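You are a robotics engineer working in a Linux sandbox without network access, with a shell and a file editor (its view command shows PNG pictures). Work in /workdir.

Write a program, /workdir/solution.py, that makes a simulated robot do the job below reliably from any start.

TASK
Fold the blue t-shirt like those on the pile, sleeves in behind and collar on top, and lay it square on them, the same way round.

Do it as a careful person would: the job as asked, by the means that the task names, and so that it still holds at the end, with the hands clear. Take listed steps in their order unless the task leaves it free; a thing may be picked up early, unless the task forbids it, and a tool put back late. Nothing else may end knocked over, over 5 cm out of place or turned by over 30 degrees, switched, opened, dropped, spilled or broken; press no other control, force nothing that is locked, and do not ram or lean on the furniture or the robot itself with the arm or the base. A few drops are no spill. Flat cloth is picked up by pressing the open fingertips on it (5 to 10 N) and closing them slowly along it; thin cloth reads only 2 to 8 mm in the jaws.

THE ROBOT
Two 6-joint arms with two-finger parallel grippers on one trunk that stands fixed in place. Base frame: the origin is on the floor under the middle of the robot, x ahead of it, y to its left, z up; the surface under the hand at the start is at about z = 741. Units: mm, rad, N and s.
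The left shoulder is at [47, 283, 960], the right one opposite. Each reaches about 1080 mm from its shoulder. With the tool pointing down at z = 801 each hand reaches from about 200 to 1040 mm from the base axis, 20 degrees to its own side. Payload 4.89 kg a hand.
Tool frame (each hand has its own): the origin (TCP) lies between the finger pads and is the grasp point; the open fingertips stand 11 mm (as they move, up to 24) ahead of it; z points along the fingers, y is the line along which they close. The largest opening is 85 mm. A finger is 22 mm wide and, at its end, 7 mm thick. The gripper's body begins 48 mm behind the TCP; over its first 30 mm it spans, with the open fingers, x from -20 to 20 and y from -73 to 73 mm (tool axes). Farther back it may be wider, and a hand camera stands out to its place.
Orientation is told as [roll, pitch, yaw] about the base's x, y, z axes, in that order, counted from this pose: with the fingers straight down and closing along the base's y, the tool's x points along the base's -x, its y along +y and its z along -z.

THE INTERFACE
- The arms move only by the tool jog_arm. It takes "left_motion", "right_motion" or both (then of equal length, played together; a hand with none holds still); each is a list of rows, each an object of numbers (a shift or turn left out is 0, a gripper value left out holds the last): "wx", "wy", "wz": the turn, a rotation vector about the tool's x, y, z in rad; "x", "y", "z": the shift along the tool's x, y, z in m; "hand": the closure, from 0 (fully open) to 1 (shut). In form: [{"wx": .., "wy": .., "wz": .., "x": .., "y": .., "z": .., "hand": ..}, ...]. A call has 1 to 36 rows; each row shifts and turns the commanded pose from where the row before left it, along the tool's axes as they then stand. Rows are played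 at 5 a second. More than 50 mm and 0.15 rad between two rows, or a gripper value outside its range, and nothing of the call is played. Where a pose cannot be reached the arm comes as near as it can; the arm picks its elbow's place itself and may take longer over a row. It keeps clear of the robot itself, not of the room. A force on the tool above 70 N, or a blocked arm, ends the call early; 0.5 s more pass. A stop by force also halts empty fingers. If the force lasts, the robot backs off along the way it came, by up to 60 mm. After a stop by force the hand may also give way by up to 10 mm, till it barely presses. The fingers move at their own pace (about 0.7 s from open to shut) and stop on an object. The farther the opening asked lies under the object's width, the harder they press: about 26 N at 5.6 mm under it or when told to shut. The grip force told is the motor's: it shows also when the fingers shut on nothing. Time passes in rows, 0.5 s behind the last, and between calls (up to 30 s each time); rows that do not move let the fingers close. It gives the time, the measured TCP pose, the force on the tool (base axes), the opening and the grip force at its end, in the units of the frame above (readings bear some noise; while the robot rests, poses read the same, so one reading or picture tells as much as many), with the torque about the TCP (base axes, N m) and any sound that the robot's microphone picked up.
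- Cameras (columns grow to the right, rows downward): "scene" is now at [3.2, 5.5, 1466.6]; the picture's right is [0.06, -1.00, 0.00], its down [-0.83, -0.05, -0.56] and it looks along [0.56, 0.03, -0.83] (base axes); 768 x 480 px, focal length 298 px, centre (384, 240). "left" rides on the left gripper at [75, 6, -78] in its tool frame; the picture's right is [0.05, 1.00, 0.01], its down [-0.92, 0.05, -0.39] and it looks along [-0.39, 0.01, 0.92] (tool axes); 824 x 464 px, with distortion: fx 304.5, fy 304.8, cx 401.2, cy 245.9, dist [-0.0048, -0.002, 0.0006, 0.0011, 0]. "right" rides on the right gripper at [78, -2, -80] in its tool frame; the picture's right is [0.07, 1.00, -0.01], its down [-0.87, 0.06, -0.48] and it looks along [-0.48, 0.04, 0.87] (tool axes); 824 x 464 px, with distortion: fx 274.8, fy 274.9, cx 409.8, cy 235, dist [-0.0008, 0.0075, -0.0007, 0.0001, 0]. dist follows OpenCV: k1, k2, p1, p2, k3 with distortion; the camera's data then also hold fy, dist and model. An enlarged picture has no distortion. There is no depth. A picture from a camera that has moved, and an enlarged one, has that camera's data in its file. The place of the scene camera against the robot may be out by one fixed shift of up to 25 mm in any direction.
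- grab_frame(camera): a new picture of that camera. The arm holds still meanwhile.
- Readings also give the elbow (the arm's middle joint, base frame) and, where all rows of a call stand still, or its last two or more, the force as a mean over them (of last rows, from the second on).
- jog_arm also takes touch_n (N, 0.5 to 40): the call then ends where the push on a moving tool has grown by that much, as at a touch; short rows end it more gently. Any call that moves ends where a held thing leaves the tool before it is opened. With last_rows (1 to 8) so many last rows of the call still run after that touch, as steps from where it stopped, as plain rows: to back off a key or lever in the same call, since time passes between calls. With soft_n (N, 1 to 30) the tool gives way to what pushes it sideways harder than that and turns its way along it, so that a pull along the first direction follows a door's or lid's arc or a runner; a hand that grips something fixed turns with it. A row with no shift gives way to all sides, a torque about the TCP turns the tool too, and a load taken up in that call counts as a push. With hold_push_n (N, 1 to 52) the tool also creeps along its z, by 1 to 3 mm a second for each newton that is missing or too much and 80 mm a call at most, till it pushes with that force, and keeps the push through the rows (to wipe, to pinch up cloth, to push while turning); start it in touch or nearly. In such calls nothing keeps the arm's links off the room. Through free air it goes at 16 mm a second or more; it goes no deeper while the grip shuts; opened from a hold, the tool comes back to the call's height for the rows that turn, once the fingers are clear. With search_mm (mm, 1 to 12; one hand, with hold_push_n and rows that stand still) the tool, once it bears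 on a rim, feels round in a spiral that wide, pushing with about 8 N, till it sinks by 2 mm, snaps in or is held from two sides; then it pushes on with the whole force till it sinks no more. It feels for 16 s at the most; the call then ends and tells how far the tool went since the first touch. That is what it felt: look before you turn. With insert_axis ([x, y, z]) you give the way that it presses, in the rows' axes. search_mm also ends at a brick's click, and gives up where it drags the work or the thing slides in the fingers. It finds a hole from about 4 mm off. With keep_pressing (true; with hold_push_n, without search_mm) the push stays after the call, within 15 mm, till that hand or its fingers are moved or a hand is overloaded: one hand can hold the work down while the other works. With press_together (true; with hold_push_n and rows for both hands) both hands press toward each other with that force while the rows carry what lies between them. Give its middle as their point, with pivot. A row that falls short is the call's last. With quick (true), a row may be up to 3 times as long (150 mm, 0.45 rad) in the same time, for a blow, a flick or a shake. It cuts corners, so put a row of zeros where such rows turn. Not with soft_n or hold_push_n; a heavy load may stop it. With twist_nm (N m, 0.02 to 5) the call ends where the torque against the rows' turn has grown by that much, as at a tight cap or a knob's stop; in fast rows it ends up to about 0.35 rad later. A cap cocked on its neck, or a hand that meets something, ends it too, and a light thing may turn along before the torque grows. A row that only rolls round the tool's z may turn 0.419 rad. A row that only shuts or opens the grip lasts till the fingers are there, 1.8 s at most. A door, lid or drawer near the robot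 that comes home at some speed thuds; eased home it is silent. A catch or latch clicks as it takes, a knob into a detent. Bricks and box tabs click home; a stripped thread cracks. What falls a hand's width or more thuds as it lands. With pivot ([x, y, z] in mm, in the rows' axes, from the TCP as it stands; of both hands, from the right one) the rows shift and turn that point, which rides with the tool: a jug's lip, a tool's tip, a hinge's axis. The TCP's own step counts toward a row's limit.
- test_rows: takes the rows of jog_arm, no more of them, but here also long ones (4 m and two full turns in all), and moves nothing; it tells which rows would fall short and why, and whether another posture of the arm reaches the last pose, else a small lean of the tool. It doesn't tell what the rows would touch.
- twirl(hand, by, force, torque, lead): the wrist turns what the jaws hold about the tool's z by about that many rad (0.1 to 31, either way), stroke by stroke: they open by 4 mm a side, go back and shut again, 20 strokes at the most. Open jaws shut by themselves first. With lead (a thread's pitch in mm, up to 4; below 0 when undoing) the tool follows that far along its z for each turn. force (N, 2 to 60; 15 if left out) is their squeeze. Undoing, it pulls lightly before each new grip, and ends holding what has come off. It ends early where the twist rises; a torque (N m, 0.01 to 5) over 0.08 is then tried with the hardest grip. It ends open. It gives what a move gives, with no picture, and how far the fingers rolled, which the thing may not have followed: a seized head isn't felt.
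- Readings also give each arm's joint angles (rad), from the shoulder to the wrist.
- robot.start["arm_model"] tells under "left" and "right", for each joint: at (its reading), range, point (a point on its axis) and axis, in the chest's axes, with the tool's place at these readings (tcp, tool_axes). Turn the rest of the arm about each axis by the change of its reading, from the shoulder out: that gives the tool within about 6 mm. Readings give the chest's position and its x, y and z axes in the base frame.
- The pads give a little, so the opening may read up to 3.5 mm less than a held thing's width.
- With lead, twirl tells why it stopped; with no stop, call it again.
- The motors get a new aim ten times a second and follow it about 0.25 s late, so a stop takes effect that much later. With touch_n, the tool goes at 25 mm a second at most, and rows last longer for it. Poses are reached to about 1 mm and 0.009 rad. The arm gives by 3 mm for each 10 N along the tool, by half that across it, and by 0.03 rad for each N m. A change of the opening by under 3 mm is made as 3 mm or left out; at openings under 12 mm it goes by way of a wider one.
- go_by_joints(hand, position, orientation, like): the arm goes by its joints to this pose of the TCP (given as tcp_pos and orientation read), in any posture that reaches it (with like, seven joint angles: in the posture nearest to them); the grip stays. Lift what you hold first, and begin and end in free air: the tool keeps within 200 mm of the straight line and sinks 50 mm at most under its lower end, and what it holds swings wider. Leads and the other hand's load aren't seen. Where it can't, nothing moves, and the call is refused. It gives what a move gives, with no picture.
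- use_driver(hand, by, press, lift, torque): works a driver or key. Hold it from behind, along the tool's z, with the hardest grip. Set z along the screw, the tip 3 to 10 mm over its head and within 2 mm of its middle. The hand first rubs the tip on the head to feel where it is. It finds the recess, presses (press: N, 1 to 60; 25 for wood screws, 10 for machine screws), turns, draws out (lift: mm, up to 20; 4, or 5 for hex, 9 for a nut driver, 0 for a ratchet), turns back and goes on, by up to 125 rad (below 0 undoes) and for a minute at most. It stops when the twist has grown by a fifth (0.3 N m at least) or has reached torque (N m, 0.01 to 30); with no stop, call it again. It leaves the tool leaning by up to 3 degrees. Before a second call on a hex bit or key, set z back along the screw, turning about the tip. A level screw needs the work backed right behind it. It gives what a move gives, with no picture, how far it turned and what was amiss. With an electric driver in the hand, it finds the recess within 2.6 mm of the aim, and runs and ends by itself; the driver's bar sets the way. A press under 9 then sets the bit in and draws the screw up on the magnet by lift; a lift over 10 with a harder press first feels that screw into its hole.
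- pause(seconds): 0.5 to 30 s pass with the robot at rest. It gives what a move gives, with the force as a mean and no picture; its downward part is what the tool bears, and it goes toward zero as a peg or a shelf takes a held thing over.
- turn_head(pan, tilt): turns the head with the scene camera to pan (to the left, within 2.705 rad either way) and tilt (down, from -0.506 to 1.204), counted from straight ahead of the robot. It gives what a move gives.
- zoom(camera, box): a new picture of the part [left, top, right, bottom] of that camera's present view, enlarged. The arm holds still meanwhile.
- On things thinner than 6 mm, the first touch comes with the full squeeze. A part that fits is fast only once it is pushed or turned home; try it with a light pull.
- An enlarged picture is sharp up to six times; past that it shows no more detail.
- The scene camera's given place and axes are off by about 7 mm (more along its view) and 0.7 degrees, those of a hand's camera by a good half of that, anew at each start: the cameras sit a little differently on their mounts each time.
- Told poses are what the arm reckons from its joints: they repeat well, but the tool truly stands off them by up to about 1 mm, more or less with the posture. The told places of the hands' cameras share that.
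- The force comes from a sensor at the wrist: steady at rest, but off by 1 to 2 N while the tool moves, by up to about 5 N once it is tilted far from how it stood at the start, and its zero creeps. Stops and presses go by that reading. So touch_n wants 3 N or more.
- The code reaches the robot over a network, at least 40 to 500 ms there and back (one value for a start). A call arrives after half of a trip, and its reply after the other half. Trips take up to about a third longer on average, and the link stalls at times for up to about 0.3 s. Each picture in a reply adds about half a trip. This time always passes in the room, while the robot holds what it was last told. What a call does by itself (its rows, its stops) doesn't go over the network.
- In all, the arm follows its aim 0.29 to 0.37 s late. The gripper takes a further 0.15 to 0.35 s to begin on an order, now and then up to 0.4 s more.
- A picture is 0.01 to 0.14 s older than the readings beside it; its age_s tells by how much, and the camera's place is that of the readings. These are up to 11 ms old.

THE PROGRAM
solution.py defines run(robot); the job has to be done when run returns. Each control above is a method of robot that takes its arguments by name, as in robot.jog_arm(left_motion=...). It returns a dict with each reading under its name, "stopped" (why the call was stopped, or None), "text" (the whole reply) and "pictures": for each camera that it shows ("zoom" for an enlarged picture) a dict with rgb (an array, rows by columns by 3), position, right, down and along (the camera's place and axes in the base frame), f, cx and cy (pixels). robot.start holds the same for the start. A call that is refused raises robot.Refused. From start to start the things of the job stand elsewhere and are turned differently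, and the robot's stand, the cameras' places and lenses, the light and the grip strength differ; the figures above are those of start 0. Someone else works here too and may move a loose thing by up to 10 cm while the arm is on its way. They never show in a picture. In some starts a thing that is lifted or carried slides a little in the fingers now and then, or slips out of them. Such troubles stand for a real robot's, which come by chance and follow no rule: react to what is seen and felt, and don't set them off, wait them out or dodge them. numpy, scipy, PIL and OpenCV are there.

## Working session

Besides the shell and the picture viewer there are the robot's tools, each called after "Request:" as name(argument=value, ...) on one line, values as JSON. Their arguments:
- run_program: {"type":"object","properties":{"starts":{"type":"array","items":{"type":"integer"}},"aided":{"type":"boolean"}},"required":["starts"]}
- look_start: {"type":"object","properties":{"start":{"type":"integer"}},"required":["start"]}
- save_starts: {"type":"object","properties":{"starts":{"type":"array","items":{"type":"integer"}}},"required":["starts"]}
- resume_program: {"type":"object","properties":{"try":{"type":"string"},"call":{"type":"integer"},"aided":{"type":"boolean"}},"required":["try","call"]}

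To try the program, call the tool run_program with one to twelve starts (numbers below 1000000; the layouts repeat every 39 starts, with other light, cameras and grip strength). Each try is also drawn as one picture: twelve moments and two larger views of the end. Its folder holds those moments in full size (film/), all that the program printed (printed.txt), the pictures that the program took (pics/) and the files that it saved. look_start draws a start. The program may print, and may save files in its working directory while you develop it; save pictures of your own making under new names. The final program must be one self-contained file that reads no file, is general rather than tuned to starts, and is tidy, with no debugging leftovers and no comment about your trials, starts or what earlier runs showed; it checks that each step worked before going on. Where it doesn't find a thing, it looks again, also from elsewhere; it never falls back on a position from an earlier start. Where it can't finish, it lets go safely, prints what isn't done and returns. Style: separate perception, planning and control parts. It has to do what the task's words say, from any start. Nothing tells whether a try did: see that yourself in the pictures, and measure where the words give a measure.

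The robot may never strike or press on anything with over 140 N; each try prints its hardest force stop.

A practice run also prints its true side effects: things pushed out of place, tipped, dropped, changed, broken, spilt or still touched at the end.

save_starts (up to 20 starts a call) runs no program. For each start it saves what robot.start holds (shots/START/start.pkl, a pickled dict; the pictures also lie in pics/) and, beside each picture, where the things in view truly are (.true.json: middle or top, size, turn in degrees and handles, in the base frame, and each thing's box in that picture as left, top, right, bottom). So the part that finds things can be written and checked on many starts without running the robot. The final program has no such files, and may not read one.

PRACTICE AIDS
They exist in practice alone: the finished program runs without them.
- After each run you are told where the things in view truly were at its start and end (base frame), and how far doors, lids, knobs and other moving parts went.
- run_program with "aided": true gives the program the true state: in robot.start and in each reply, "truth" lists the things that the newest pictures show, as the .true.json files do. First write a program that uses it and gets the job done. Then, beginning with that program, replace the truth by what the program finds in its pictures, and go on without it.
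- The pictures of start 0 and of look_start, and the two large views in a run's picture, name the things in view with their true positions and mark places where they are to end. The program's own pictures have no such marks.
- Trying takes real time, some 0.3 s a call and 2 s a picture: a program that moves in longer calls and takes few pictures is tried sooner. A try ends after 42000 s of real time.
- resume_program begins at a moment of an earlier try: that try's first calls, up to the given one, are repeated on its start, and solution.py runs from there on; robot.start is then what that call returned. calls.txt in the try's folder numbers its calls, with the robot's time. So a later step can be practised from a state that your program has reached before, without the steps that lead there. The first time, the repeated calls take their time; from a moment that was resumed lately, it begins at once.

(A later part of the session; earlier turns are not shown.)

View /workdir/pics/a.png

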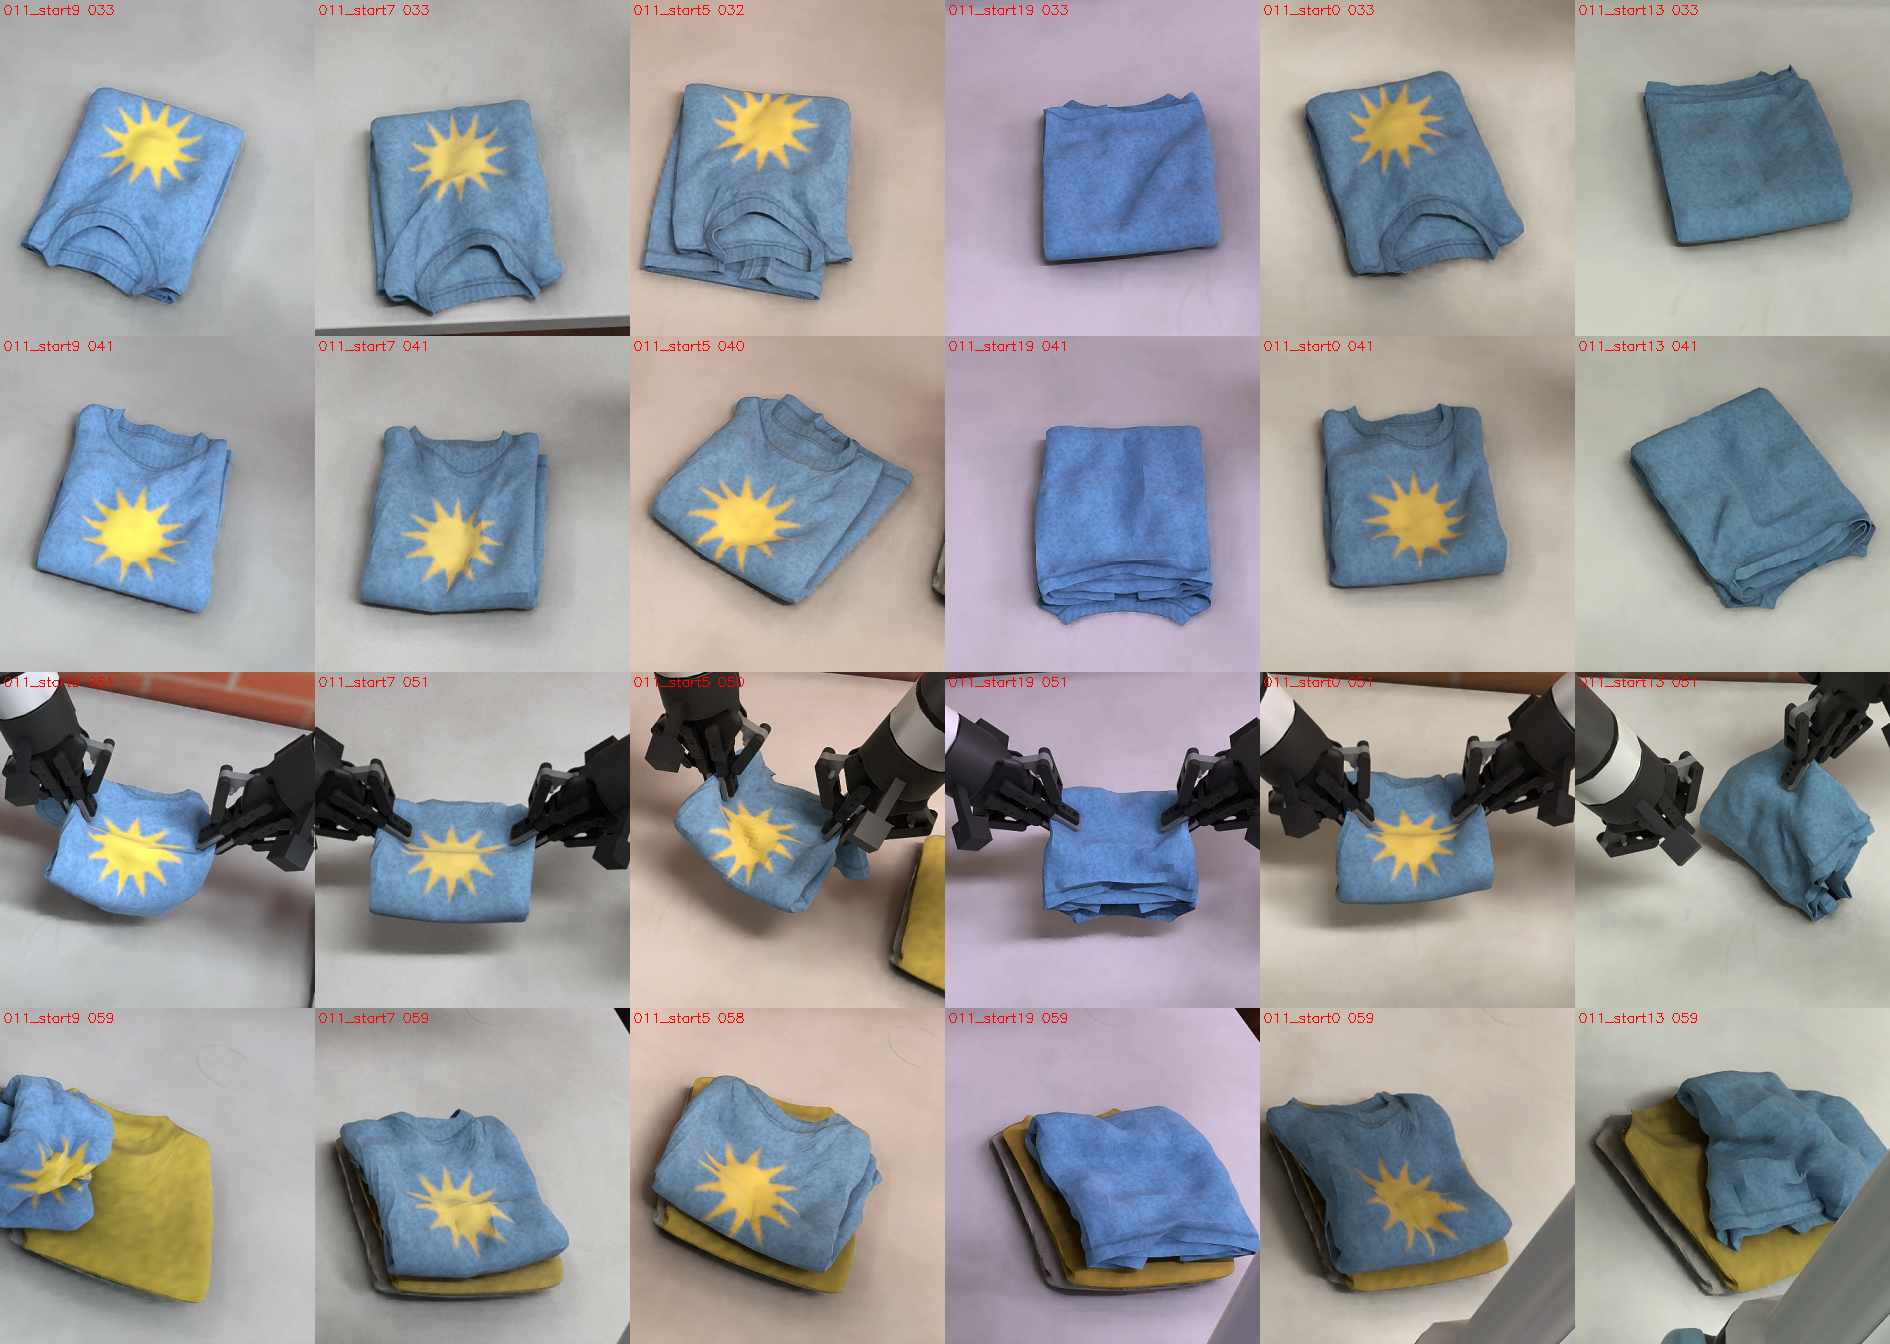

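```bash
cd /workdir; ls; ls dev runs; cat dev/lib0.py; cat dev/e9.py
```

```text
dev
pics
runs
shots
solution.py
start0
dev:
crop.py
e1.py
e2.py
e3.py
e4.py
e5.py
e6.py
e7.py
e8.py
e9.py
lib0.py
mont.py
rect.py
sum.sh
sum2.sh

runs:
002_start1
003_start0
004_start19
005_start16
005_start19
006_start1
006_start11
006_start13
006_start15
006_start16
006_start18
006_start19
006_start4
006_start5
006_start7
006_start8
006_start9
007_start1
007_start13
007_start15
007_start16
007_start19
007_start8
008_start19
009_start11
009_start14
009_start18
009_start19
009_start5
009_start7
010_start11
010_start14
010_start18
010_start19
010_start5
010_start7
011_start0
011_start13
011_start19
011_start5
011_start7
011_start9
import time, pickle
import numpy as np, cv2
from scipy.spatial.transform import Rotation as Rot
R0 = np.diag([-1., 1., -1.])
def Rz(a): return Rot.from_euler('z', a).as_matrix()
def down(yaw): return Rz(yaw) @ R0
def hand_of(gap): return float(np.clip(1 - gap / 85., 0, 1))

class Bot:
    def __init__(s, robot):
        s.r = robot; s.last = robot.start; s.n = 0; s.t0=time.time()
    def pose(s, h):
        return np.array(s.last[h + '_tcp_pos'], float), Rot.from_euler('xyz', s.last[h + '_orientation']).as_matrix() @ R0
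    def rep(s, tag=''):
        l = s.last
        print('%-10s t=%.1f rt=%.0f' % (tag, l['time'], time.time()-s.t0), *['| %s %s %s F%s gap %s gf %s' % (h[0], l[h + '_tcp_pos'], l[h + '_orientation'], l[h + '_contact_force'], l[h + '_finger_gap'], l[h + '_finger_force']) for h in ('left', 'right')], l['stopped'])
    def jog(s, tag='', **kw):
        s.last = s.r.jog_arm(**kw); s.rep(tag); return s.last
    def follow(s, paths, tag='', **kw):
        """paths: hand -> list of (p, R, hand or None)"""
        n = max(len(p) for p in paths.values())
        paths={h:list(p)+[p[-1]]*(n-len(p)) for h,p in paths.items()}
        fine={h:[] for h in paths}; prev={h:s.pose(h) for h in paths}
        for i in range(n):
            m=max(max(1,int(np.ceil(np.linalg.norm(p[i][0]-prev[h][0])/49)),int(np.ceil(Rot.from_matrix(prev[h][1].T@p[i][1]).magnitude()/.147))) for h,p in paths.items())
            for h,p in paths.items():
                w=Rot.from_matrix(prev[h][1].T@p[i][1]).as_rotvec()
                fine[h]+=[(prev[h][0]+(p[i][0]-prev[h][0])*k/m,prev[h][1]@Rot.from_rotvec(w*k/m).as_matrix(),p[i][2]) for k in range(1,m+1)]
                prev[h]=p[i][:2]
        paths=fine; n=max(len(p) for p in paths.values())
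        rows = {}
        for h, path in paths.items():
            p, R = s.pose(h); out = []
            path = list(path) + [path[-1]] * (n - len(path))
            for q, Q, g in path:
                d = R.T @ (q - p) / 1000; w = Rot.from_matrix(R.T @ Q).as_rotvec()
                row = dict(x=d[0], y=d[1], z=d[2], wx=w[0], wy=w[1], wz=w[2])
                row = {k: float(v) for k, v in row.items()}
                if g is not None: row['hand'] = float(g)
                out.append(row); p, R = q, Q
            rows[h] = out
        for i in range(0, n, 36):
            s.jog(tag, **{h + '_motion': r[i:i + 36] for h, r in rows.items()}, **kw)
            if s.last['stopped']: break
        return s.last
    def go(s, goals, step=45., turn=0.14, tag='go', **kw):
        n = 1
        for h, (q, Q, g) in goals.items():
            p, R = s.pose(h)
            n = max(n, int(np.ceil(np.linalg.norm(np.array(q) - p) / step)), int(np.ceil(Rot.from_matrix(R.T @ Q).magnitude() / turn)))
        paths = {}
        for h, (q, Q, g) in goals.items():
            p, R = s.pose(h); w = Rot.from_matrix(R.T @ Q).as_rotvec()
            paths[h] = [(p + (np.array(q) - p) * k / n, R @ Rot.from_rotvec(w * k / n).as_matrix(), g) for k in range(1, n + 1)]
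        return s.follow(paths, tag, **kw)
    def zoom_at(s, P, half, cam='scene'):
        c = s.scene
        d = np.array(P, float) - c['position']; z = d @ c['along']
        u = c['cx'] + c['f'] * (d @ c['right']) / z; v = c['cy'] + c['f'] * (d @ c['down']) / z
        r = c['f'] * half / z
        return s.r.zoom(camera=cam, box=[int(max(0,u - r*1.3)), int(max(0,v - r)), int(min(768,u + r*1.3)), int(min(480,v + r))])
def truth(rep):
    t = rep['truth']
    if isinstance(t, dict): t = t['things']
    return t
def tip(gap): return float(np.interp(gap,[0,20,40,60,75,85],[24,23.7,22,18.5,14.5,11]))
class Frame:
    def __init__(s,o,ang,z):
        s.o=np.array([o[0],o[1],z]); s.a=ang; s.u=np.array([np.cos(ang),np.sin(ang),0]); s.v=np.array([-s.u[1],s.u[0],0])
    def P(s,u,v,h=0): return s.o+u*s.u+v*s.v+np.array([0,0,h])
def shirt_frame(T):
    sh = [t for t in T if t['name'].startswith('blue')][0]
    oc=np.array(sh['own_corners']); hm=(oc[0]+oc[1])/2; d=np.array(sh['neck'])-hm
    return Frame(hm,np.arctan2(d[1],d[0]),sh['centre'][2]-2)
def at(tipp,R,gap,g='same'):
    return (tipp-R[:,2]*tip(gap),R,hand_of(gap) if g=='same' else g)
def pinch(b,hands,gap,force=7,n=10):
    b.jog('press',**{h+'_motion':[{}]*6 for h in hands},hold_push_n=force)
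    for k in range(5):
        g0=max(b.last[h+'_finger_gap'] for h in hands)
        b.jog('close',**{h+'_motion':[{'hand':hand_of(g)} for g in np.linspace(b.last[h+'_finger_gap'],0,int(g0/4)+2)[1:]]+[{}]*2 for h in hands},hold_push_n=force)
        if not b.last['stopped']: break
UP=np.array([0,0,1.])
def unit(v): return v/np.linalg.norm(v)
def jaw(out,yaw_near,lean=0.):
    """tool closing along out; lean>0 puts the wrist toward out"""
    y=np.arctan2(out[1],out[0])-np.pi/2
    y=y+np.pi*np.round((yaw_near-y)/np.pi)
    return Rot.from_rotvec(np.cross(UP,out)*lean).as_matrix()@down(y)
def by_inner(p,out,R,gap):
    """pose that has the inner pad's tip at p"""
    y=R[:,1]*np.sign(R[:,1]@out)
    return at(p+y*gap/2,R,gap)
def inner_of(b,h,out):
    p,R=b.pose(h); gap=b.last[h+'_finger_gap']; y=R[:,1]*np.sign(R[:,1]@out)
    return p+R[:,2]*tip(gap)-y*gap/2
def edge_pinch(b,G,gap=44,lean=0.04,force=7,n=10,h0=6):
    R={h:jaw(g['out'],g['yaw'],lean) for h,g in G.items()}
    b.go({h:by_inner(g['p']+UP*50,g['out'],R[h],gap) for h,g in G.items()})
    b.go({h:by_inner(g['p']+UP*h0,g['out'],R[h],gap) for h,g in G.items()},step=15)
    b.jog('press',**{h+'_motion':[{}]*4 for h in G},hold_push_n=force)
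    P={h:inner_of(b,h,g['out']) for h,g in G.items()}
    print('inner',{h:np.round(P[h]-G[h]['p'],1) for h in G})
    b.follow({h:[by_inner(P[h],g['out'],b.pose(h)[1],x) for x in list(np.linspace(gap,0,n+1)[1:])+[0]] for h,g in G.items()},'close')
    return R,P
def carry(b,G,R,P,rise=0.8,n=12):
    paths={}
    for h,g in G.items():
        d=g['to']-P[h]; r=np.linalg.norm(d[:2])/2; e=unit(d*[1,1,0]); path=[]
        for t in np.linspace(0,np.pi,n+1)[1:]:
            Q=Rot.from_rotvec(np.cross(UP,g.get('out2',e))*g['tilt']*np.clip((t-0.5)/2.4,0,1)).as_matrix()@Rz(g.get('turn',0)*t/np.pi)@R[h]
            path.append(at(P[h]+d*(1-np.cos(t))/2+UP*rise*r*np.sin(t),Q,0))
        paths[h]=path
    b.follow(paths,'arc')
def release(b,G,sweep=30,gap=36):
    paths={}
    for h,g in G.items():
        e=g.get('out2',unit((g['to']-g['p'])*[1,1,0])); Q=b.pose(h)[1]; p=inner_of(b,h,e)
        path=[by_inner(p,e,Q,x) for x in (0,gap/2,gap)]
        path=[(a,c,hand_of(gap)) for a,c,_ in path]
        path+=[by_inner(p+e*sweep*k/3,e,Q,gap) for k in (1,2,3)]
        path+=[by_inner(p+e*(sweep+5*k)+UP*25*k,e,Q,gap) for k in (1,2)]
        paths[h]=path
    b.follow(paths,'release')
def park(b): b.go({'left':([550,300,1000],down(0),None),'right':([550,-300,1000],down(0),None)})
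def show(b,F,r):
    for t in truth(r):
        if t['name'].startswith('blue'):
            f=lambda P:np.round((np.array(P)-F.o)@np.array([F.u,F.v,UP]).T).tolist()
            print('TRUTH own',f(t['own_corners']),'neck',f(t['neck']),'corners',f(t['corners']),'top',t['top_z']-F.o[2])
KEYS= {0: [504.9, 244.3], 1: [524.6, 198.7], 2: [689.8, 329.5], 3: [521.4, 206.2], 4: [654.9, 392.1], 5: [550.6, 415.7], 6: [507.4, 238.4], 7: [672.1, 252.5], 8: [511.7, 227.4], 9: [691.0, 372.9], 10: [626.1, 197.2], 11: [531.5, 338.9], 12: [560.9, 218.0], 13: [594.2, 180.4], 14: [590.6, 270.3], 15: [549.5, 110.0], 16: [576.9, 255.5], 17: [678.6, 335.3], 18: [635.8, 430.7], 19: [520.6, 208.5]}
def which(robot): return min(KEYS,key=lambda i:np.linalg.norm(np.array(KEYS[i])-robot.start['left_tcp_pos'][:2]))
import builtins
_log=open('log.txt','w')
def print(*a): builtins.print(*a,file=_log,flush=True)
def release2(b,G,gap=20,sweep=25,climb=0.3):
    b.jog('open',**{h+'_motion':[{'hand':hand_of(gap),'z':-1e-4},{},{}] for h in G})
    paths={}
    for h,g in G.items():
        e=g.get('out2',unit((g['to']-g['p'])*[1,1,0])); p,Q=b.pose(h)
        d=(e+UP*climb)*sweep
        paths[h]=[(p+d*k/2,Q,None) for k in (1,2)]+[(p+d+UP*40,Q,None)]
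    b.follow(paths,'release')

def release3(b,G,gap=30,sweep=30):
    """trailing finger stays while the jaws open, then brushes over the hook at height g['brush']"""
    paths={}
    for h,g in G.items():
        e=g.get('out2',unit((g['to']-g['p'])*[1,1,0])); Q=b.pose(h)[1]; p=inner_of(b,h,e)
        p2=np.array([p[0],p[1],g['p'][2]+g['brush']])
        path=[by_inner(p,e,Q,x) for x in (0.2,gap/2,gap)]
        path=[(a,c,hand_of(gap)) for a,c,_ in path]
        path+=[by_inner(p2+e*sweep*k/3,e,Q,gap) for k in (0,1,2,3)]
        path+=[by_inner(p2+e*(sweep+5)+UP*45,e,Q,gap)]
        paths[h]=path
    b.follow(paths,'release')
def blue(b): return [t for t in truth(b.last) if t['name'].startswith('blue')][0]
def pile_frame(T):
    p=max([t for t in T if t['name'].startswith('folded')], key=lambda t: t['top_z']); c=np.array(p['corners'])
    i=int(np.argmin(np.linalg.norm((c-np.roll(c,-1,0))[:,:2],axis=1))); c=np.roll(c,-i,0)
    a=(c[0]+c[1])/2; d=(c[2]+c[3])/2-a
    return Frame(a,np.arctan2(d[1],d[0]),p['top_z']-2)
def side_folds(b,F,vs=96,vh=89):
    for s,far,near in ((1,'left','right'),(-1,'right','left')):
        oc=np.array(blue(b)['own_corners']); oc[:,2]=F.o[2]
        hem=max(oc[:2],key=lambda p:s*p@F.v); tp=max(oc[2:],key=lambda p:s*p@F.v)
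        p=tp-(F.v*s*np.cos(.2)+F.u*np.sin(.2))*30
        q=hem+F.u*22-F.v*s*27
        mir=lambda p,vf:p-2*F.v*((p-F.o)@F.v-s*vf-2)
        ex=0 if s==1 else 7
        G={far:dict(p=p,out=F.v*s,yaw=F.a,to=mir(p,vs)+UP*(16+ex),tilt=0,brush=10+ex),
           near:dict(p=q,out=F.v*s,yaw=F.a,to=mir(q,vh)+UP*16,tilt=0,brush=10)}
        R,P=edge_pinch(b,G,gap=37,n=7)
        carry(b,G,R,P,n=10)
        release3(b,G,gap=26)
        park(b)
        b.last['truth']=truth(b.zoom_at(F.P(220,0,0),220)); show(b,F,b.last)
def half_fold(b,F,ue=424,vg=66,bite=32,rise=.7,h=30,brush=22,tilt=0):
    G={hd:dict(p=F.P(bite,vg*s),out=-F.u,yaw=F.a-s*np.pi/2,to=F.P(ue-bite,vg*s,h),tilt=tilt,brush=brush) for hd,s in (('left',1),('right',-1))}
    R,P=edge_pinch(b,G,gap=bite+10,lean=0.08,h0=9,n=7)
    carry(b,G,R,P,rise=rise,n=16)
    release3(b,G,gap=26)
    park(b)
    b.last['truth']=truth(b.zoom_at(F.P(320,0,0),170)); show(b,F,b.last)
def by_outer(p,out,R,gap):
    y=R[:,1]*np.sign(R[:,1]@out)
    return at(p-y*gap/2,R,gap)
def scoop(b,h,p,out,yaw,tilt,adv,gap=50,other={},other2={},back=15):
    R=jaw(out,yaw,tilt); hh=7*np.sin(tilt)+2
    b.go({h:by_outer(p+out*back+UP*50,out,R,gap),**other})
    b.go({h:by_outer(p+out*back+UP*hh,out,R,gap),**other2},step=15)
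    q=p-out*adv+UP*hh
    b.go({h:by_outer(q,out,R,gap)},step=12)
    return q,R
def shut(b,h,q,out,R,gap,rise=0):
    b.follow({h:[by_outer(q+UP*(1+rise*(1-x/gap)),out,R,x)[:2]+(hand_of(max(0,x-8)),) for x in list(np.linspace(gap,0,6))+[0]]},'close')
def packet_frame(b,z):
    t=blue(b); c=np.array(t['centre']); d=np.array(t['neck'])-c
    return Frame(c,np.arctan2(d[1],d[0]),z)
def wrap(a): return (a+np.pi)%(2*np.pi)-np.pi
def c2h(b,F,rise=.55,vg=70,ue=0):
    G={hd:dict(p=F.P(398,vg*s),out=F.u,yaw=F.a-s*np.pi/2,to=F.P(ue+32,vg*s,30),tilt=0,brush=24) for hd,s in (('left',1),('right',-1))}
    R,P=edge_pinch(b,G,gap=44,lean=0.08,h0=9,n=7)
    carry(b,G,R,P,rise=rise,n=16)
    release3(b,G,gap=26)
    park(b)
    b.last['truth']=truth(b.zoom_at(F.P(110,0,0),170)); show(b,F,b.last)
def twist(b,K,goal,turn,force=4):
    y0=K.a+np.pi/2; y0+=np.pi*np.round((-turn/2-y0)/np.pi)
    b.go({'right':at(K.P(0,0,70),down(y0),85)})
    b.go({'right':at(K.P(0,0,14),down(y0),85)},step=20)
    b.jog('press',right_motion=[{}]*4,hold_push_n=force)
    p,R=b.pose('right')
    b.go({'right':(np.array([goal[0],goal[1],p[2]]),down(y0+turn),None)},step=20,tag='twist') if abs(turn)<3 else b.follow({'right':[(p+(np.array([goal[0],goal[1],p[2]])-p)*f,down(y0+turn*f),None) for f in np.linspace(0,1,24)[1:]]},'twist')
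    p,R=b.pose('right')
    b.follow({'right':[(p+UP*45,R,None),(np.array([550,-300,1000]),down(0),None)]})
    b.last['truth']=truth(b.zoom_at(np.array([goal[0],goal[1],K.o[2]]),170))
def hammock(b,K,PF,tilt,adv,squeeze=0,w=86,gap=55,du=0):
    H=(('left',1),('right',-1))
    if K.v[1]<0: H=(('left',-1),('right',1))
    R={h:jaw(K.v*s,0,tilt) for h,s in H}; hh=7*np.sin(tilt)+1
    b.go({h:by_outer(K.P(du,s*(w+15),50),K.v*s,R[h],gap) for h,s in H})
    b.go({h:by_outer(K.P(du,s*(w+15),hh),K.v*s,R[h],gap) for h,s in H},step=15)
    b.go({h:by_outer(K.P(du,s*(w-adv),hh),K.v*s,R[h],gap) for h,s in H},step=12)
    b.r.grab_frame(camera='right')
    b.follow({h:[by_outer(K.P(du,s*(w-adv),hh+1),K.v*s,R[h],x)[:2]+(hand_of(max(0,x-8)),) for x in list(np.linspace(gap,0,6))+[0]] for h,s in H},'close')
    b.r.grab_frame(camera='right')
    b.go({h:at(K.P(du,s*(w-adv-squeeze),150),R[h],0) for h,s in H},step=25,tag='lift')
    b.zoom_at(K.P(0,0,110),190); show(b,K,b.last)
    turn=wrap(PF.a-K.a); turn-=np.pi*np.round(turn/np.pi)
    K2=Frame(PF.P(106,0),K.a+turn,PF.o[2])
    R={h:Rz(turn)@R[h] for h in R}
    b.go({h:at(K2.P(du,s*(w-adv-squeeze),115),R[h],0) for h,s in H},step=30,tag='carry')
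    b.go({h:at(K2.P(du,s*(w-adv+3),14),R[h],0) for h,s in H},step=20,tag='lay')
    b.r.grab_frame(camera='right')
    paths={}
    for h,s in H:
        q=K2.P(du,s*(w-adv+3),14)
        paths[h]=[by_outer(q,K2.v*s,R[h],x)[:2]+(hand_of(40),) for x in (1,20,40)]+[by_outer(q+K2.v*s*d,K2.v*s,R[h],40) for d in (12,24,36,50)]+[by_outer(q+K2.v*s*60+UP*45,K2.v*s,R[h],40)]
    b.follow(paths,'release')
    b.go({'left':([550,200,1000],down(0),0),'right':([700,-450,1050],down(0),0)})
    show(b,PF,b.zoom_at(PF.P(110,0,0),170))
V={9:dict(rise=.55,ham=dict(tilt=.5,adv=15)),
   7:dict(rise=.9,ham=dict(tilt=.8,adv=22)),
   5:dict(rise=.35,ham=dict(tilt=.3,adv=15,squeeze=10)),
   19:dict(rise=0,ham=dict(tilt=.8,adv=22,squeeze=15)),
   0:dict(rise=.7,ham=dict(tilt=.6,adv=30)),
   13:dict(rise=0,ham=dict(tilt=.5,adv=15)),
}
def run(robot):
    b = Bot(robot); b.scene = robot.start['pictures']['scene']
    F = shirt_frame(truth(robot.start)); v=V[which(robot)]; print(v)
    PF=pile_frame(truth(robot.start))
    side_folds(b,F,95,84)
    if v['rise']: c2h(b,F,v['rise'])
    else: half_fold(b,F,ue=405,vg=64,bite=28,rise=.55)
    K=packet_frame(b,F.o[2])
    turn=wrap(PF.a-K.a) if v['rise'] else wrap(PF.a-K.a+np.pi)
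    twist(b,K,[520,-30],turn)
    show(b,Frame([520,-30],K.a+turn,K.o[2]),b.last)
    K=packet_frame(b,F.o[2])
    hammock(b,K,PF,**v['ham'])
```

View /workdir/start0/pics/000_scene.png

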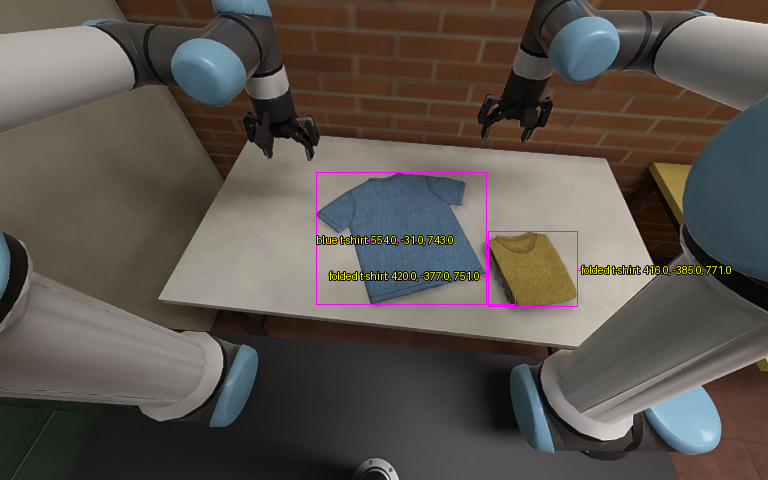

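```bash
cd /workdir; ls runs/011_start7 runs/011_start7/pics runs/011_start7/film; cat dev/mont.py dev/crop.py dev/rect.py dev/sum2.sh; cat runs/011_start7/log.txt | cut -c1-260 | tail -40; ls shots/0 shots/0/pics; cat shots/0/pics/000_scene.true.json
```

```text
runs/011_start7:
calls.txt
film
film.png
log.txt
pics
printed.txt
solution.py

runs/011_start7/film:
00_0s.png
01_6s.png
02_18s.png
03_23s.png
04_37s.png
05_43s.png
06_57s.png
07_63s.png
08_77s.png
09_83s.png
10_98s.png
11_102s.png

runs/011_start7/pics:
000_left.json
000_left.png
000_right.json
000_right.png
000_scene.json
000_scene.png
011_zoom.json
011_zoom.png
022_zoom.json
022_zoom.png
033_zoom.json
033_zoom.png
041_zoom.json
041_zoom.png
046_right.json
046_right.png
049_right.json
049_right.png
051_zoom.json
051_zoom.png
055_right.json
055_right.png
059_zoom.json
059_zoom.png
import sys,cv2,numpy as np
out,cols,w=sys.argv[1],int(sys.argv[2]),int(sys.argv[3]); ims=[]
h=int(w*0.6)
for f in sys.argv[4:]:
    im=cv2.imread(f); s=min(w/im.shape[1],h/im.shape[0]); im=cv2.resize(im,None,fx=s,fy=s,interpolation=cv2.INTER_AREA)[:h,:w]
    c=np.zeros((h,w,3),np.uint8); c[:im.shape[0],:im.shape[1]]=im
    cv2.putText(c,f.split('/')[1][-8:]+' '+f.split('/')[-1][:-4],(3,14),0,0.45,(0,0,255),1); ims.append(c)
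while len(ims)%cols: ims.append(ims[0]*0)
cv2.imwrite(out,np.vstack([np.hstack(ims[i:i+cols]) for i in range(0,len(ims),cols)]))
import sys,cv2,numpy as np
out,cols,x0,x1,sc=sys.argv[1],int(sys.argv[2]),int(sys.argv[3]),int(sys.argv[4]),float(sys.argv[5]); ims=[]
for f in sys.argv[6:]:
    c=cv2.resize(cv2.imread(f)[:,x0:x1],None,fx=sc,fy=sc,interpolation=cv2.INTER_AREA)
    c=np.clip(c*(190/np.percentile(c,80)),0,255).astype('u1')
    cv2.putText(c,f.split('/')[1]+' '+f.split('/')[-1][:3],(3,14),0,0.45,(0,0,255),1); ims.append(c)
while len(ims)%cols: ims.append(ims[0]*0)
cv2.imwrite(out,np.vstack([np.hstack(ims[i:i+cols]) for i in range(0,len(ims),cols)]))
import json,cv2,numpy as np
def load(f):
    c=json.load(open(f[:-4]+'.json')); c={k:(np.array(v) if isinstance(v,list) else v) for k,v in c.items()}
    c['rgb']=cv2.imread(f)[:,:,::-1].copy(); return c
def proj(c,P):
    d=P-c['position']; z=d@c['along']; x=d@c['right']/z; y=d@c['down']/z
    if 'dist' in c:
        k1,k2,p1,p2,k3=c['dist']; r=x*x+y*y; f=1+k1*r+k2*r*r+k3*r**3
        x,y=x*f+2*p1*x*y+p2*(r+2*x*x), y*f+p1*(r+2*y*y)+2*p2*x*y
    return c['cx']+c['f']*x, c['cy']+c.get('fy',c['f'])*y
def rect(c,o,ang,z,ur,vr,s=1.5,grid=50):
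    u=np.array([np.cos(ang),np.sin(ang),0]); v=np.array([-u[1],u[0],0])
    U=np.arange(ur[1],ur[0],-1/s); V=np.arange(vr[1],vr[0],-1/s)
    P=np.array([o[0],o[1],z])+U[:,None,None]*u+V[None,:,None]*v
    x,y=proj(c,P)
    im=cv2.remap(c['rgb'],(x-.5).astype('f4'),(y-.5).astype('f4'),cv2.INTER_LINEAR)[:,:,::-1].copy()
    if grid:
        for a in range(-1000,1000,grid):
            for b in range(-1000,1000,grid):
                cv2.circle(im,(int((vr[1]-b)*s),int((ur[1]-a)*s)),1,(0,0,255) if a and b else (0,255,0),-1)
    return im
r=$1; shift
for s in "$@"; do f=runs/${r}_start$s/log.txt; echo "== $s $(head -1 $f)"; grep -E '^(close|arc|lift|carry|lay)' $f | sed -E 's/ +t=.*\| l .*gap ([0-9.]+).*\| r .*gap ([0-9.]+) gf [0-9.]+/ \1 \2/; s/None//' | grep -v '^arc' | tr '\n' ';'; echo; grep TRUTH $f | sed -n '3p;$p' | sed 's/\.0//g'; grep -v 'None$' $f | grep -E '^[a-z]+ +t=' | sed -E 's/\|.*gf [0-9.]+//'; done
close      t=9.2 rt=62 | l [696.2, 282.2, 763.7] [-0.043, -0.007, 0.1] F[0.4, 1.3, 5.9] gap 4.1 gf 12.4 | r [385.7, 169.9, 764.0] [-0.037, 0.002, 0.094] F[-0.2, 1.4, 4.5] gap 3.2 gf 11.6 None
arc        t=12.2 rt=142 | l [717.2, 30.4, 774.9] [-0.037, 0.005, 0.091] F[0.2, -0.3, 0.4] gap 4.1 gf 12.1 | r [396.4, 62.5, 775.4] [-0.038, 0.001, 0.092] F[0.2, -0.2, 0.9] gap 3.2 gf 12.1 None
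release    t=14.9 rt=188 | l [721.0, -14.9, 817.3] [-0.038, 0.004, 0.091] F[0.5, -0.1, -0.1] gap 25.9 gf 0.1 | r [401.0, 16.3, 816.6] [-0.038, 0.001, 0.092] F[-0.4, 0.1, 0.0] gap 25.9 gf 0.2 None
go         t=17.8 rt=190 | l [551.1, 301.5, 998.4] [-0.005, -0.003, -0.005] F[0.2, -0.4, -0.2] gap 25.9 gf 0.1 | r [547.8, -300.5, 1001.0] [0.005, -0.005, -0.003] F[-0.4, 0.2, 0.4] gap 25.9 gf 0.2 None
TRUTH own [[-1.0, -162.0, 1.0], [6.0, 22.0, 10.0], [338.0, -59.0, 11.0], [346.0, -247.0, 2.0]] neck [431.0, 6.0, 1.0] corners [[-2.0, 84.0, 3.0], [-1.0, -162.0, 1.0], [346.0, -247.0, 2.0], [428.0, 88.0, 5.0]] top 20.0
go         t=21.9 rt=193 | l [411.9, -123.8, 808.8] [0.047, 0.005, 0.093] F[0.2, 0.2, 0.1] gap 37.3 gf 0.0 | r [737.4, -177.2, 808.6] [0.031, 0.0, 0.086] F[-0.6, -0.1, 0.5] gap 37.3 gf 0.1 None
go         t=23.5 rt=198 | l [413.5, -123.1, 766.0] [0.035, -0.004, 0.093] F[-0.4, 0.2, 0.1] gap 37.3 gf 0.0 | r [736.9, -176.3, 764.7] [0.04, 0.007, 0.096] F[0.3, -0.2, 0.6] gap 37.3 gf 0.1 None
press      t=25.3 rt=217 | l [413.5, -123.1, 761.7] [0.038, -0.005, 0.093] F[-0.6, 1.2, 9.1] gap 37.5 gf 1.5 | r [737.4, -176.6, 761.9] [0.042, 0.005, 0.096] F[-0.6, 0.8, 6.1] gap 37.3 gf 0.5 None
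inner {'right': array([0.1, 0.1, 2.5]), 'left': array([1.4, 0.5, 2.2])}
close      t=27.9 rt=258 | l [412.3, -105.8, 763.9] [0.033, -0.004, 0.092] F[0.3, -1.6, 6.0] gap 2.7 gf 11.2 | r [735.2, -157.5, 764.1] [0.042, 0.0, 0.096] F[0.0, -0.9, 3.7] gap 2.7 gf 55.9 None
arc        t=31.0 rt=308 | l [400.0, 1.2, 775.9] [0.044, 0.004, 0.092] F[0.2, -0.2, 0.3] gap 2.7 gf 10.6 | r [712.3, 89.6, 783.1] [0.042, 0.0, 0.096] F[-0.1, 0.0, 1.0] gap 2.7 gf 55.7 None
release    t=33.6 rt=344 | l [395.0, 47.5, 815.9] [0.042, 0.004, 0.093] F[0.0, 0.0, -0.7] gap 25.7 gf 0.0 | r [707.6, 135.4, 823.3] [0.042, 0.002, 0.096] F[0.4, 0.5, 0.0] gap 25.7 gf 0.0 None
go         t=37.0 rt=347 | l [550.0, 299.6, 1001.0] [0.002, -0.002, -0.002] F[-0.2, 0.0, -0.3] gap 25.7 gf 0.0 | r [548.8, -299.5, 1000.7] [0.004, 0.0, -0.005] F[-0.5, 0.2, 0.4] gap 25.7 gf 0.2 None
TRUTH own [[1.0, -5.0, 16.0], [2.0, 28.0, 10.0], [331.0, -65.0, 12.0], [339.0, 61.0, 19.0]] neck [426.0, -4.0, 1.0] corners [[-4.0, 88.0, 3.0], [-7.0, -77.0, 4.0], [422.0, -85.0, 6.0], [426.0, 77.0, 5.0]] top 23.0
go         t=41.0 rt=350 | l [790.1, 136.7, 807.6] [-0.077, 0.005, -1.478] F[0.2, -0.1, -0.5] gap 44.8 gf 0.2 | r [802.8, -3.1, 805.7] [0.08, 0.005, 1.669] F[0.0, -0.1, 0.2] gap 43.5 gf 0.1 None
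go         t=42.7 rt=358 | l [790.9, 137.2, 766.4] [-0.078, -0.005, -1.476] F[0.0, 0.0, -0.1] gap 44.8 gf 0.0 | r [803.4, -3.3, 766.4] [0.079, 0.004, 1.665] F[0.6, -0.4, 0.3] gap 43.5 gf 0.0 None
press      t=44.5 rt=385 | l [790.1, 137.1, 761.6] [-0.082, -0.006, -1.476] F[0.1, 0.2, 7.7] gap 44.8 gf 1.1 | r [802.9, -3.7, 762.1] [0.077, 0.004, 1.665] F[1.4, 0.0, 5.9] gap 44.0 gf 0.2 None
inner {'left': array([-0.7,  0.4,  4.3]), 'right': array([-0.3, -0.9,  4.6])}
close      t=47.1 rt=435 | l [769.4, 134.6, 765.8] [-0.079, -0.005, -1.475] F[1.6, 0.1, 7.4] gap 5.9 gf 6.1 | r [782.7, -4.9, 766.5] [0.075, 0.002, 1.658] F[2.2, 0.7, 5.8] gap 2.4 gf 55.1 None
arc        t=51.3 rt=518 | l [402.8, 102.1, 789.2] [-0.082, -0.004, -1.484] F[-0.2, -0.3, 1.0] gap 2.7 gf 55.5 | r [416.4, -39.0, 790.7] [0.082, 0.0, 1.667] F[-0.4, 0.7, 1.1] gap 2.4 gf 55.8 None
release    t=54.0 rt=568 | l [356.2, 97.7, 831.1] [-0.08, -0.004, -1.484] F[0.1, -0.3, -0.1] gap 25.9 gf 0.1 | r [369.5, -43.7, 831.1] [0.08, 0.0, 1.667] F[-0.2, -0.3, -0.3] gap 26.5 gf 0.1 None
go         t=57.4 rt=579 | l [550.1, 299.4, 1000.6] [0.0, 0.005, 0.003] F[-0.3, -0.4, -0.2] gap 25.9 gf 0.1 | r [550.9, -301.1, 998.9] [0.0, 0.005, -0.004] F[0.1, 0.0, 0.7] gap 26.5 gf 0.1 None
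TRUTH own [[8.0, -7.0, 15.0], [10.0, 25.0, 9.0], [69.0, -64.0, 20.0], [89.0, -77.0, 13.0]] neck [-13.0, -5.0, 2.0] corners [[-11.0, 74.0, 29.0], [-9.0, -85.0, 21.0], [196.0, -82.0, 15.0], [188.0, 84.0, 12.0]] top 38.0
go         t=61.1 rt=583 | l [549.8, 299.3, 1000.4] [0.002, 0.005, 0.002] F[-0.4, 0.2, 0.0] gap 25.9 gf 0.1 | r [472.9, 35.4, 818.8] [-0.002, -0.003, -1.448] F[-0.2, -0.1, 0.3] gap 84.8 gf 0.0 None
go         t=62.7 rt=591 | l [549.8, 299.3, 1000.4] [0.002, 0.005, 0.002] F[-0.2, -0.1, -0.2] gap 25.9 gf 0.1 | r [473.9, 35.0, 763.9] [0.002, 0.004, -1.456] F[0.1, 0.3, 1.9] gap 84.8 gf 0.3 None
press      t=64.5 rt=622 | l [549.9, 299.3, 1000.3] [0.002, 0.005, 0.002] F[-0.3, 0.2, -0.2] gap 25.9 gf 0.0 | r [473.8, 34.8, 762.2] [0.004, 0.004, -1.456] F[-0.1, 0.4, 2.1] gap 84.8 gf 0.6 None
twist      t=70.2 rt=715 | l [549.8, 299.3, 1000.4] [0.002, 0.005, 0.002] F[-0.2, -0.2, -0.1] gap 25.9 gf 0.1 | r [520.2, -28.8, 761.8] [0.003, 0.0, 1.567] F[0.1, 0.1, 1.1] gap 84.8 gf 0.1 None
           t=73.6 rt=739 | l [550.0, 299.2, 1000.3] [0.002, 0.005, 0.002] F[0.3, 0.0, -0.2] gap 25.9 gf 0.1 | r [550.7, -300.9, 1000.0] [0.002, 0.0, -0.002] F[-0.1, -0.1, 0.8] gap 84.8 gf 0.1 None
TRUTH own [[89.0, -3.0, 15.0], [82.0, -35.0, 9.0], [37.0, 62.0, 19.0], [19.0, 78.0, 13.0]] neck [110.0, -7.0, 1.0] corners [[-102.0, -67.0, 13.0], [98.0, -87.0, 25.0], [117.0, 74.0, 18.0], [-87.0, 97.0, 16.0]] top 38.0
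go         t=76.8 rt=742 | l [532.7, 71.1, 820.9] [-0.796, -0.002, -0.12] F[0.6, -1.4, 0.1] gap 54.8 gf 0.2 | r [509.1, -120.8, 821.2] [0.8, -0.002, -0.115] F[-1.5, -0.5, 0.3] gap 54.8 gf 0.1 None
go         t=78.4 rt=744 | l [532.3, 69.9, 777.2] [-0.799, 0.0, -0.117] F[0.1, -1.2, 0.0] gap 54.8 gf 0.1 | r [509.1, -119.7, 776.9] [0.801, -0.004, -0.115] F[-1.0, -0.4, 0.4] gap 54.8 gf 0.1 None
go         t=80.2 rt=766 | l [527.7, 32.8, 776.9] [-0.805, 0.002, -0.115] F[0.5, -0.9, -0.2] gap 54.8 gf 0.1 | r [514.0, -82.9, 776.9] [0.797, 0.007, -0.124] F[-0.9, -1.2, -0.4] gap 54.8 gf 0.0 None
close      t=83.2 rt=840 | l [530.5, 51.1, 766.2] [-0.818, -0.005, -0.126] F[-1.1, -17.7, 11.7] gap 9.2 gf 55.9 | r [511.9, -102.2, 762.9] [0.812, -0.003, -0.115] F[0.3, 12.9, 3.9] gap 7.3 gf 19.0 None
lift       t=86.2 rt=921 | l [530.2, 53.0, 900.3] [-0.791, 0.002, -0.115] F[-1.7, -16.3, -0.3] gap 8.4 gf 55.7 | r [511.6, -102.9, 903.4] [0.8, 0.002, -0.117] F[0.7, 15.2, -1.1] gap 6.8 gf 17.2 None
TRUTH own [[65.0, 34.0, 81.0], [56.0, -42.0, 86.0], [28.0, 76.0, 160.0], [9.0, 79.0, 157.0]] neck [68.0, 15.0, 88.0] corners [[-83.0, -74.0, 136.0], [80.0, -70.0, 97.0], [76.0, 105.0, 106.0], [-87.0, 91.0, 128.0]] top 175.0
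carry      t=90.6 rt=1049 | l [513.5, -341.1, 905.0] [-0.801, -0.004, -0.01] F[0.2, -18.7, 0.4] gap 8.4 gf 55.3 | r [511.1, -501.0, 910.8] [0.805, 0.003, -0.011] F[-0.3, 17.1, -1.2] gap 6.5 gf 16.0 None
lay        t=92.8 rt=1111 | l [513.2, -338.0, 806.7] [-0.808, 0.0, -0.007] F[0.4, -24.0, 2.0] gap 8.4 gf 55.7 | r [513.0, -505.2, 807.3] [0.805, 0.0, -0.004] F[-1.0, 22.6, 1.6] gap 4.3 gf 55.5 None
release    t=97.5 rt=1209 | l [516.1, -286.2, 864.3] [-0.782, 0.007, 0.004] F[0.8, -1.5, -0.6] gap 40.5 gf 0.1 | r [514.1, -558.2, 867.5] [0.777, -0.003, -0.002] F[-0.8, -0.4, -0.3] gap 40.5 gf 0.0 None
go         t=101.0 rt=1211 | l [549.4, 199.1, 1000.7] [-0.007, -0.002, -0.002] F[-0.3, -0.1, -0.4] gap 85.3 gf 0.0 | r [700.6, -449.8, 1049.6] [0.0, -0.002, 0.0] F[-0.7, -0.2, 0.3] gap 85.3 gf 0.0 None
TRUTH own [[177.0, 36.0, 2.0], [168.0, -34.0, 2.0], [134.0, 80.0, 33.0], [114.0, 93.0, 19.0]] neck [183.0, 17.0, 5.0] corners [[14.0, 94.0, 10.0], [24.0, -70.0, 23.0], [203.0, -62.0, 5.0], [197.0, 100.0, 3.0]] top 44.0
shots/0:
pics
start.pkl

shots/0/pics:
000_left.json
000_left.png
000_left.true.json
000_right.json
000_right.png
000_right.true.json
000_scene.json
000_scene.png
000_scene.true.json
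{"time_s": 0.0, "things": [{"name": "blue t-shirt", "centre": [554.0, -31.0, 743.0], "corners": [[279.0, 45.0, 743.0], [394.0, -268.0, 743.0], [749.0, -229.0, 744.0], [574.0, 245.0, 744.0]], "top_z": 749.0, "own_corners": [[394.0, -268.0, 743.0], [279.0, 45.0, 743.0], [574.0, 245.0, 744.0], [749.0, -229.0, 744.0]], "lies_open": 1.0, "neck": [744.0, 39.0, 742.0], "box": [316, 172, 486, 304]}, {"name": "folded t-shirt", "centre": [416.0, -385.0, 771.0], "corners": [[288.0, -344.0, 771.0], [320.0, -481.0, 771.0], [524.0, -456.0, 777.0], [482.0, -273.0, 761.0]], "top_z": 782.0, "box": [488, 231, 577, 306]}, {"name": "folded t-shirt", "centre": [420.0, -377.0, 751.0], "corners": [[299.0, -333.0, 754.0], [324.0, -465.0, 753.0], [520.0, -451.0, 757.0], [487.0, -273.0, 758.0]], "top_z": 761.0, "box": [486, 243, 515, 304]}]}
```

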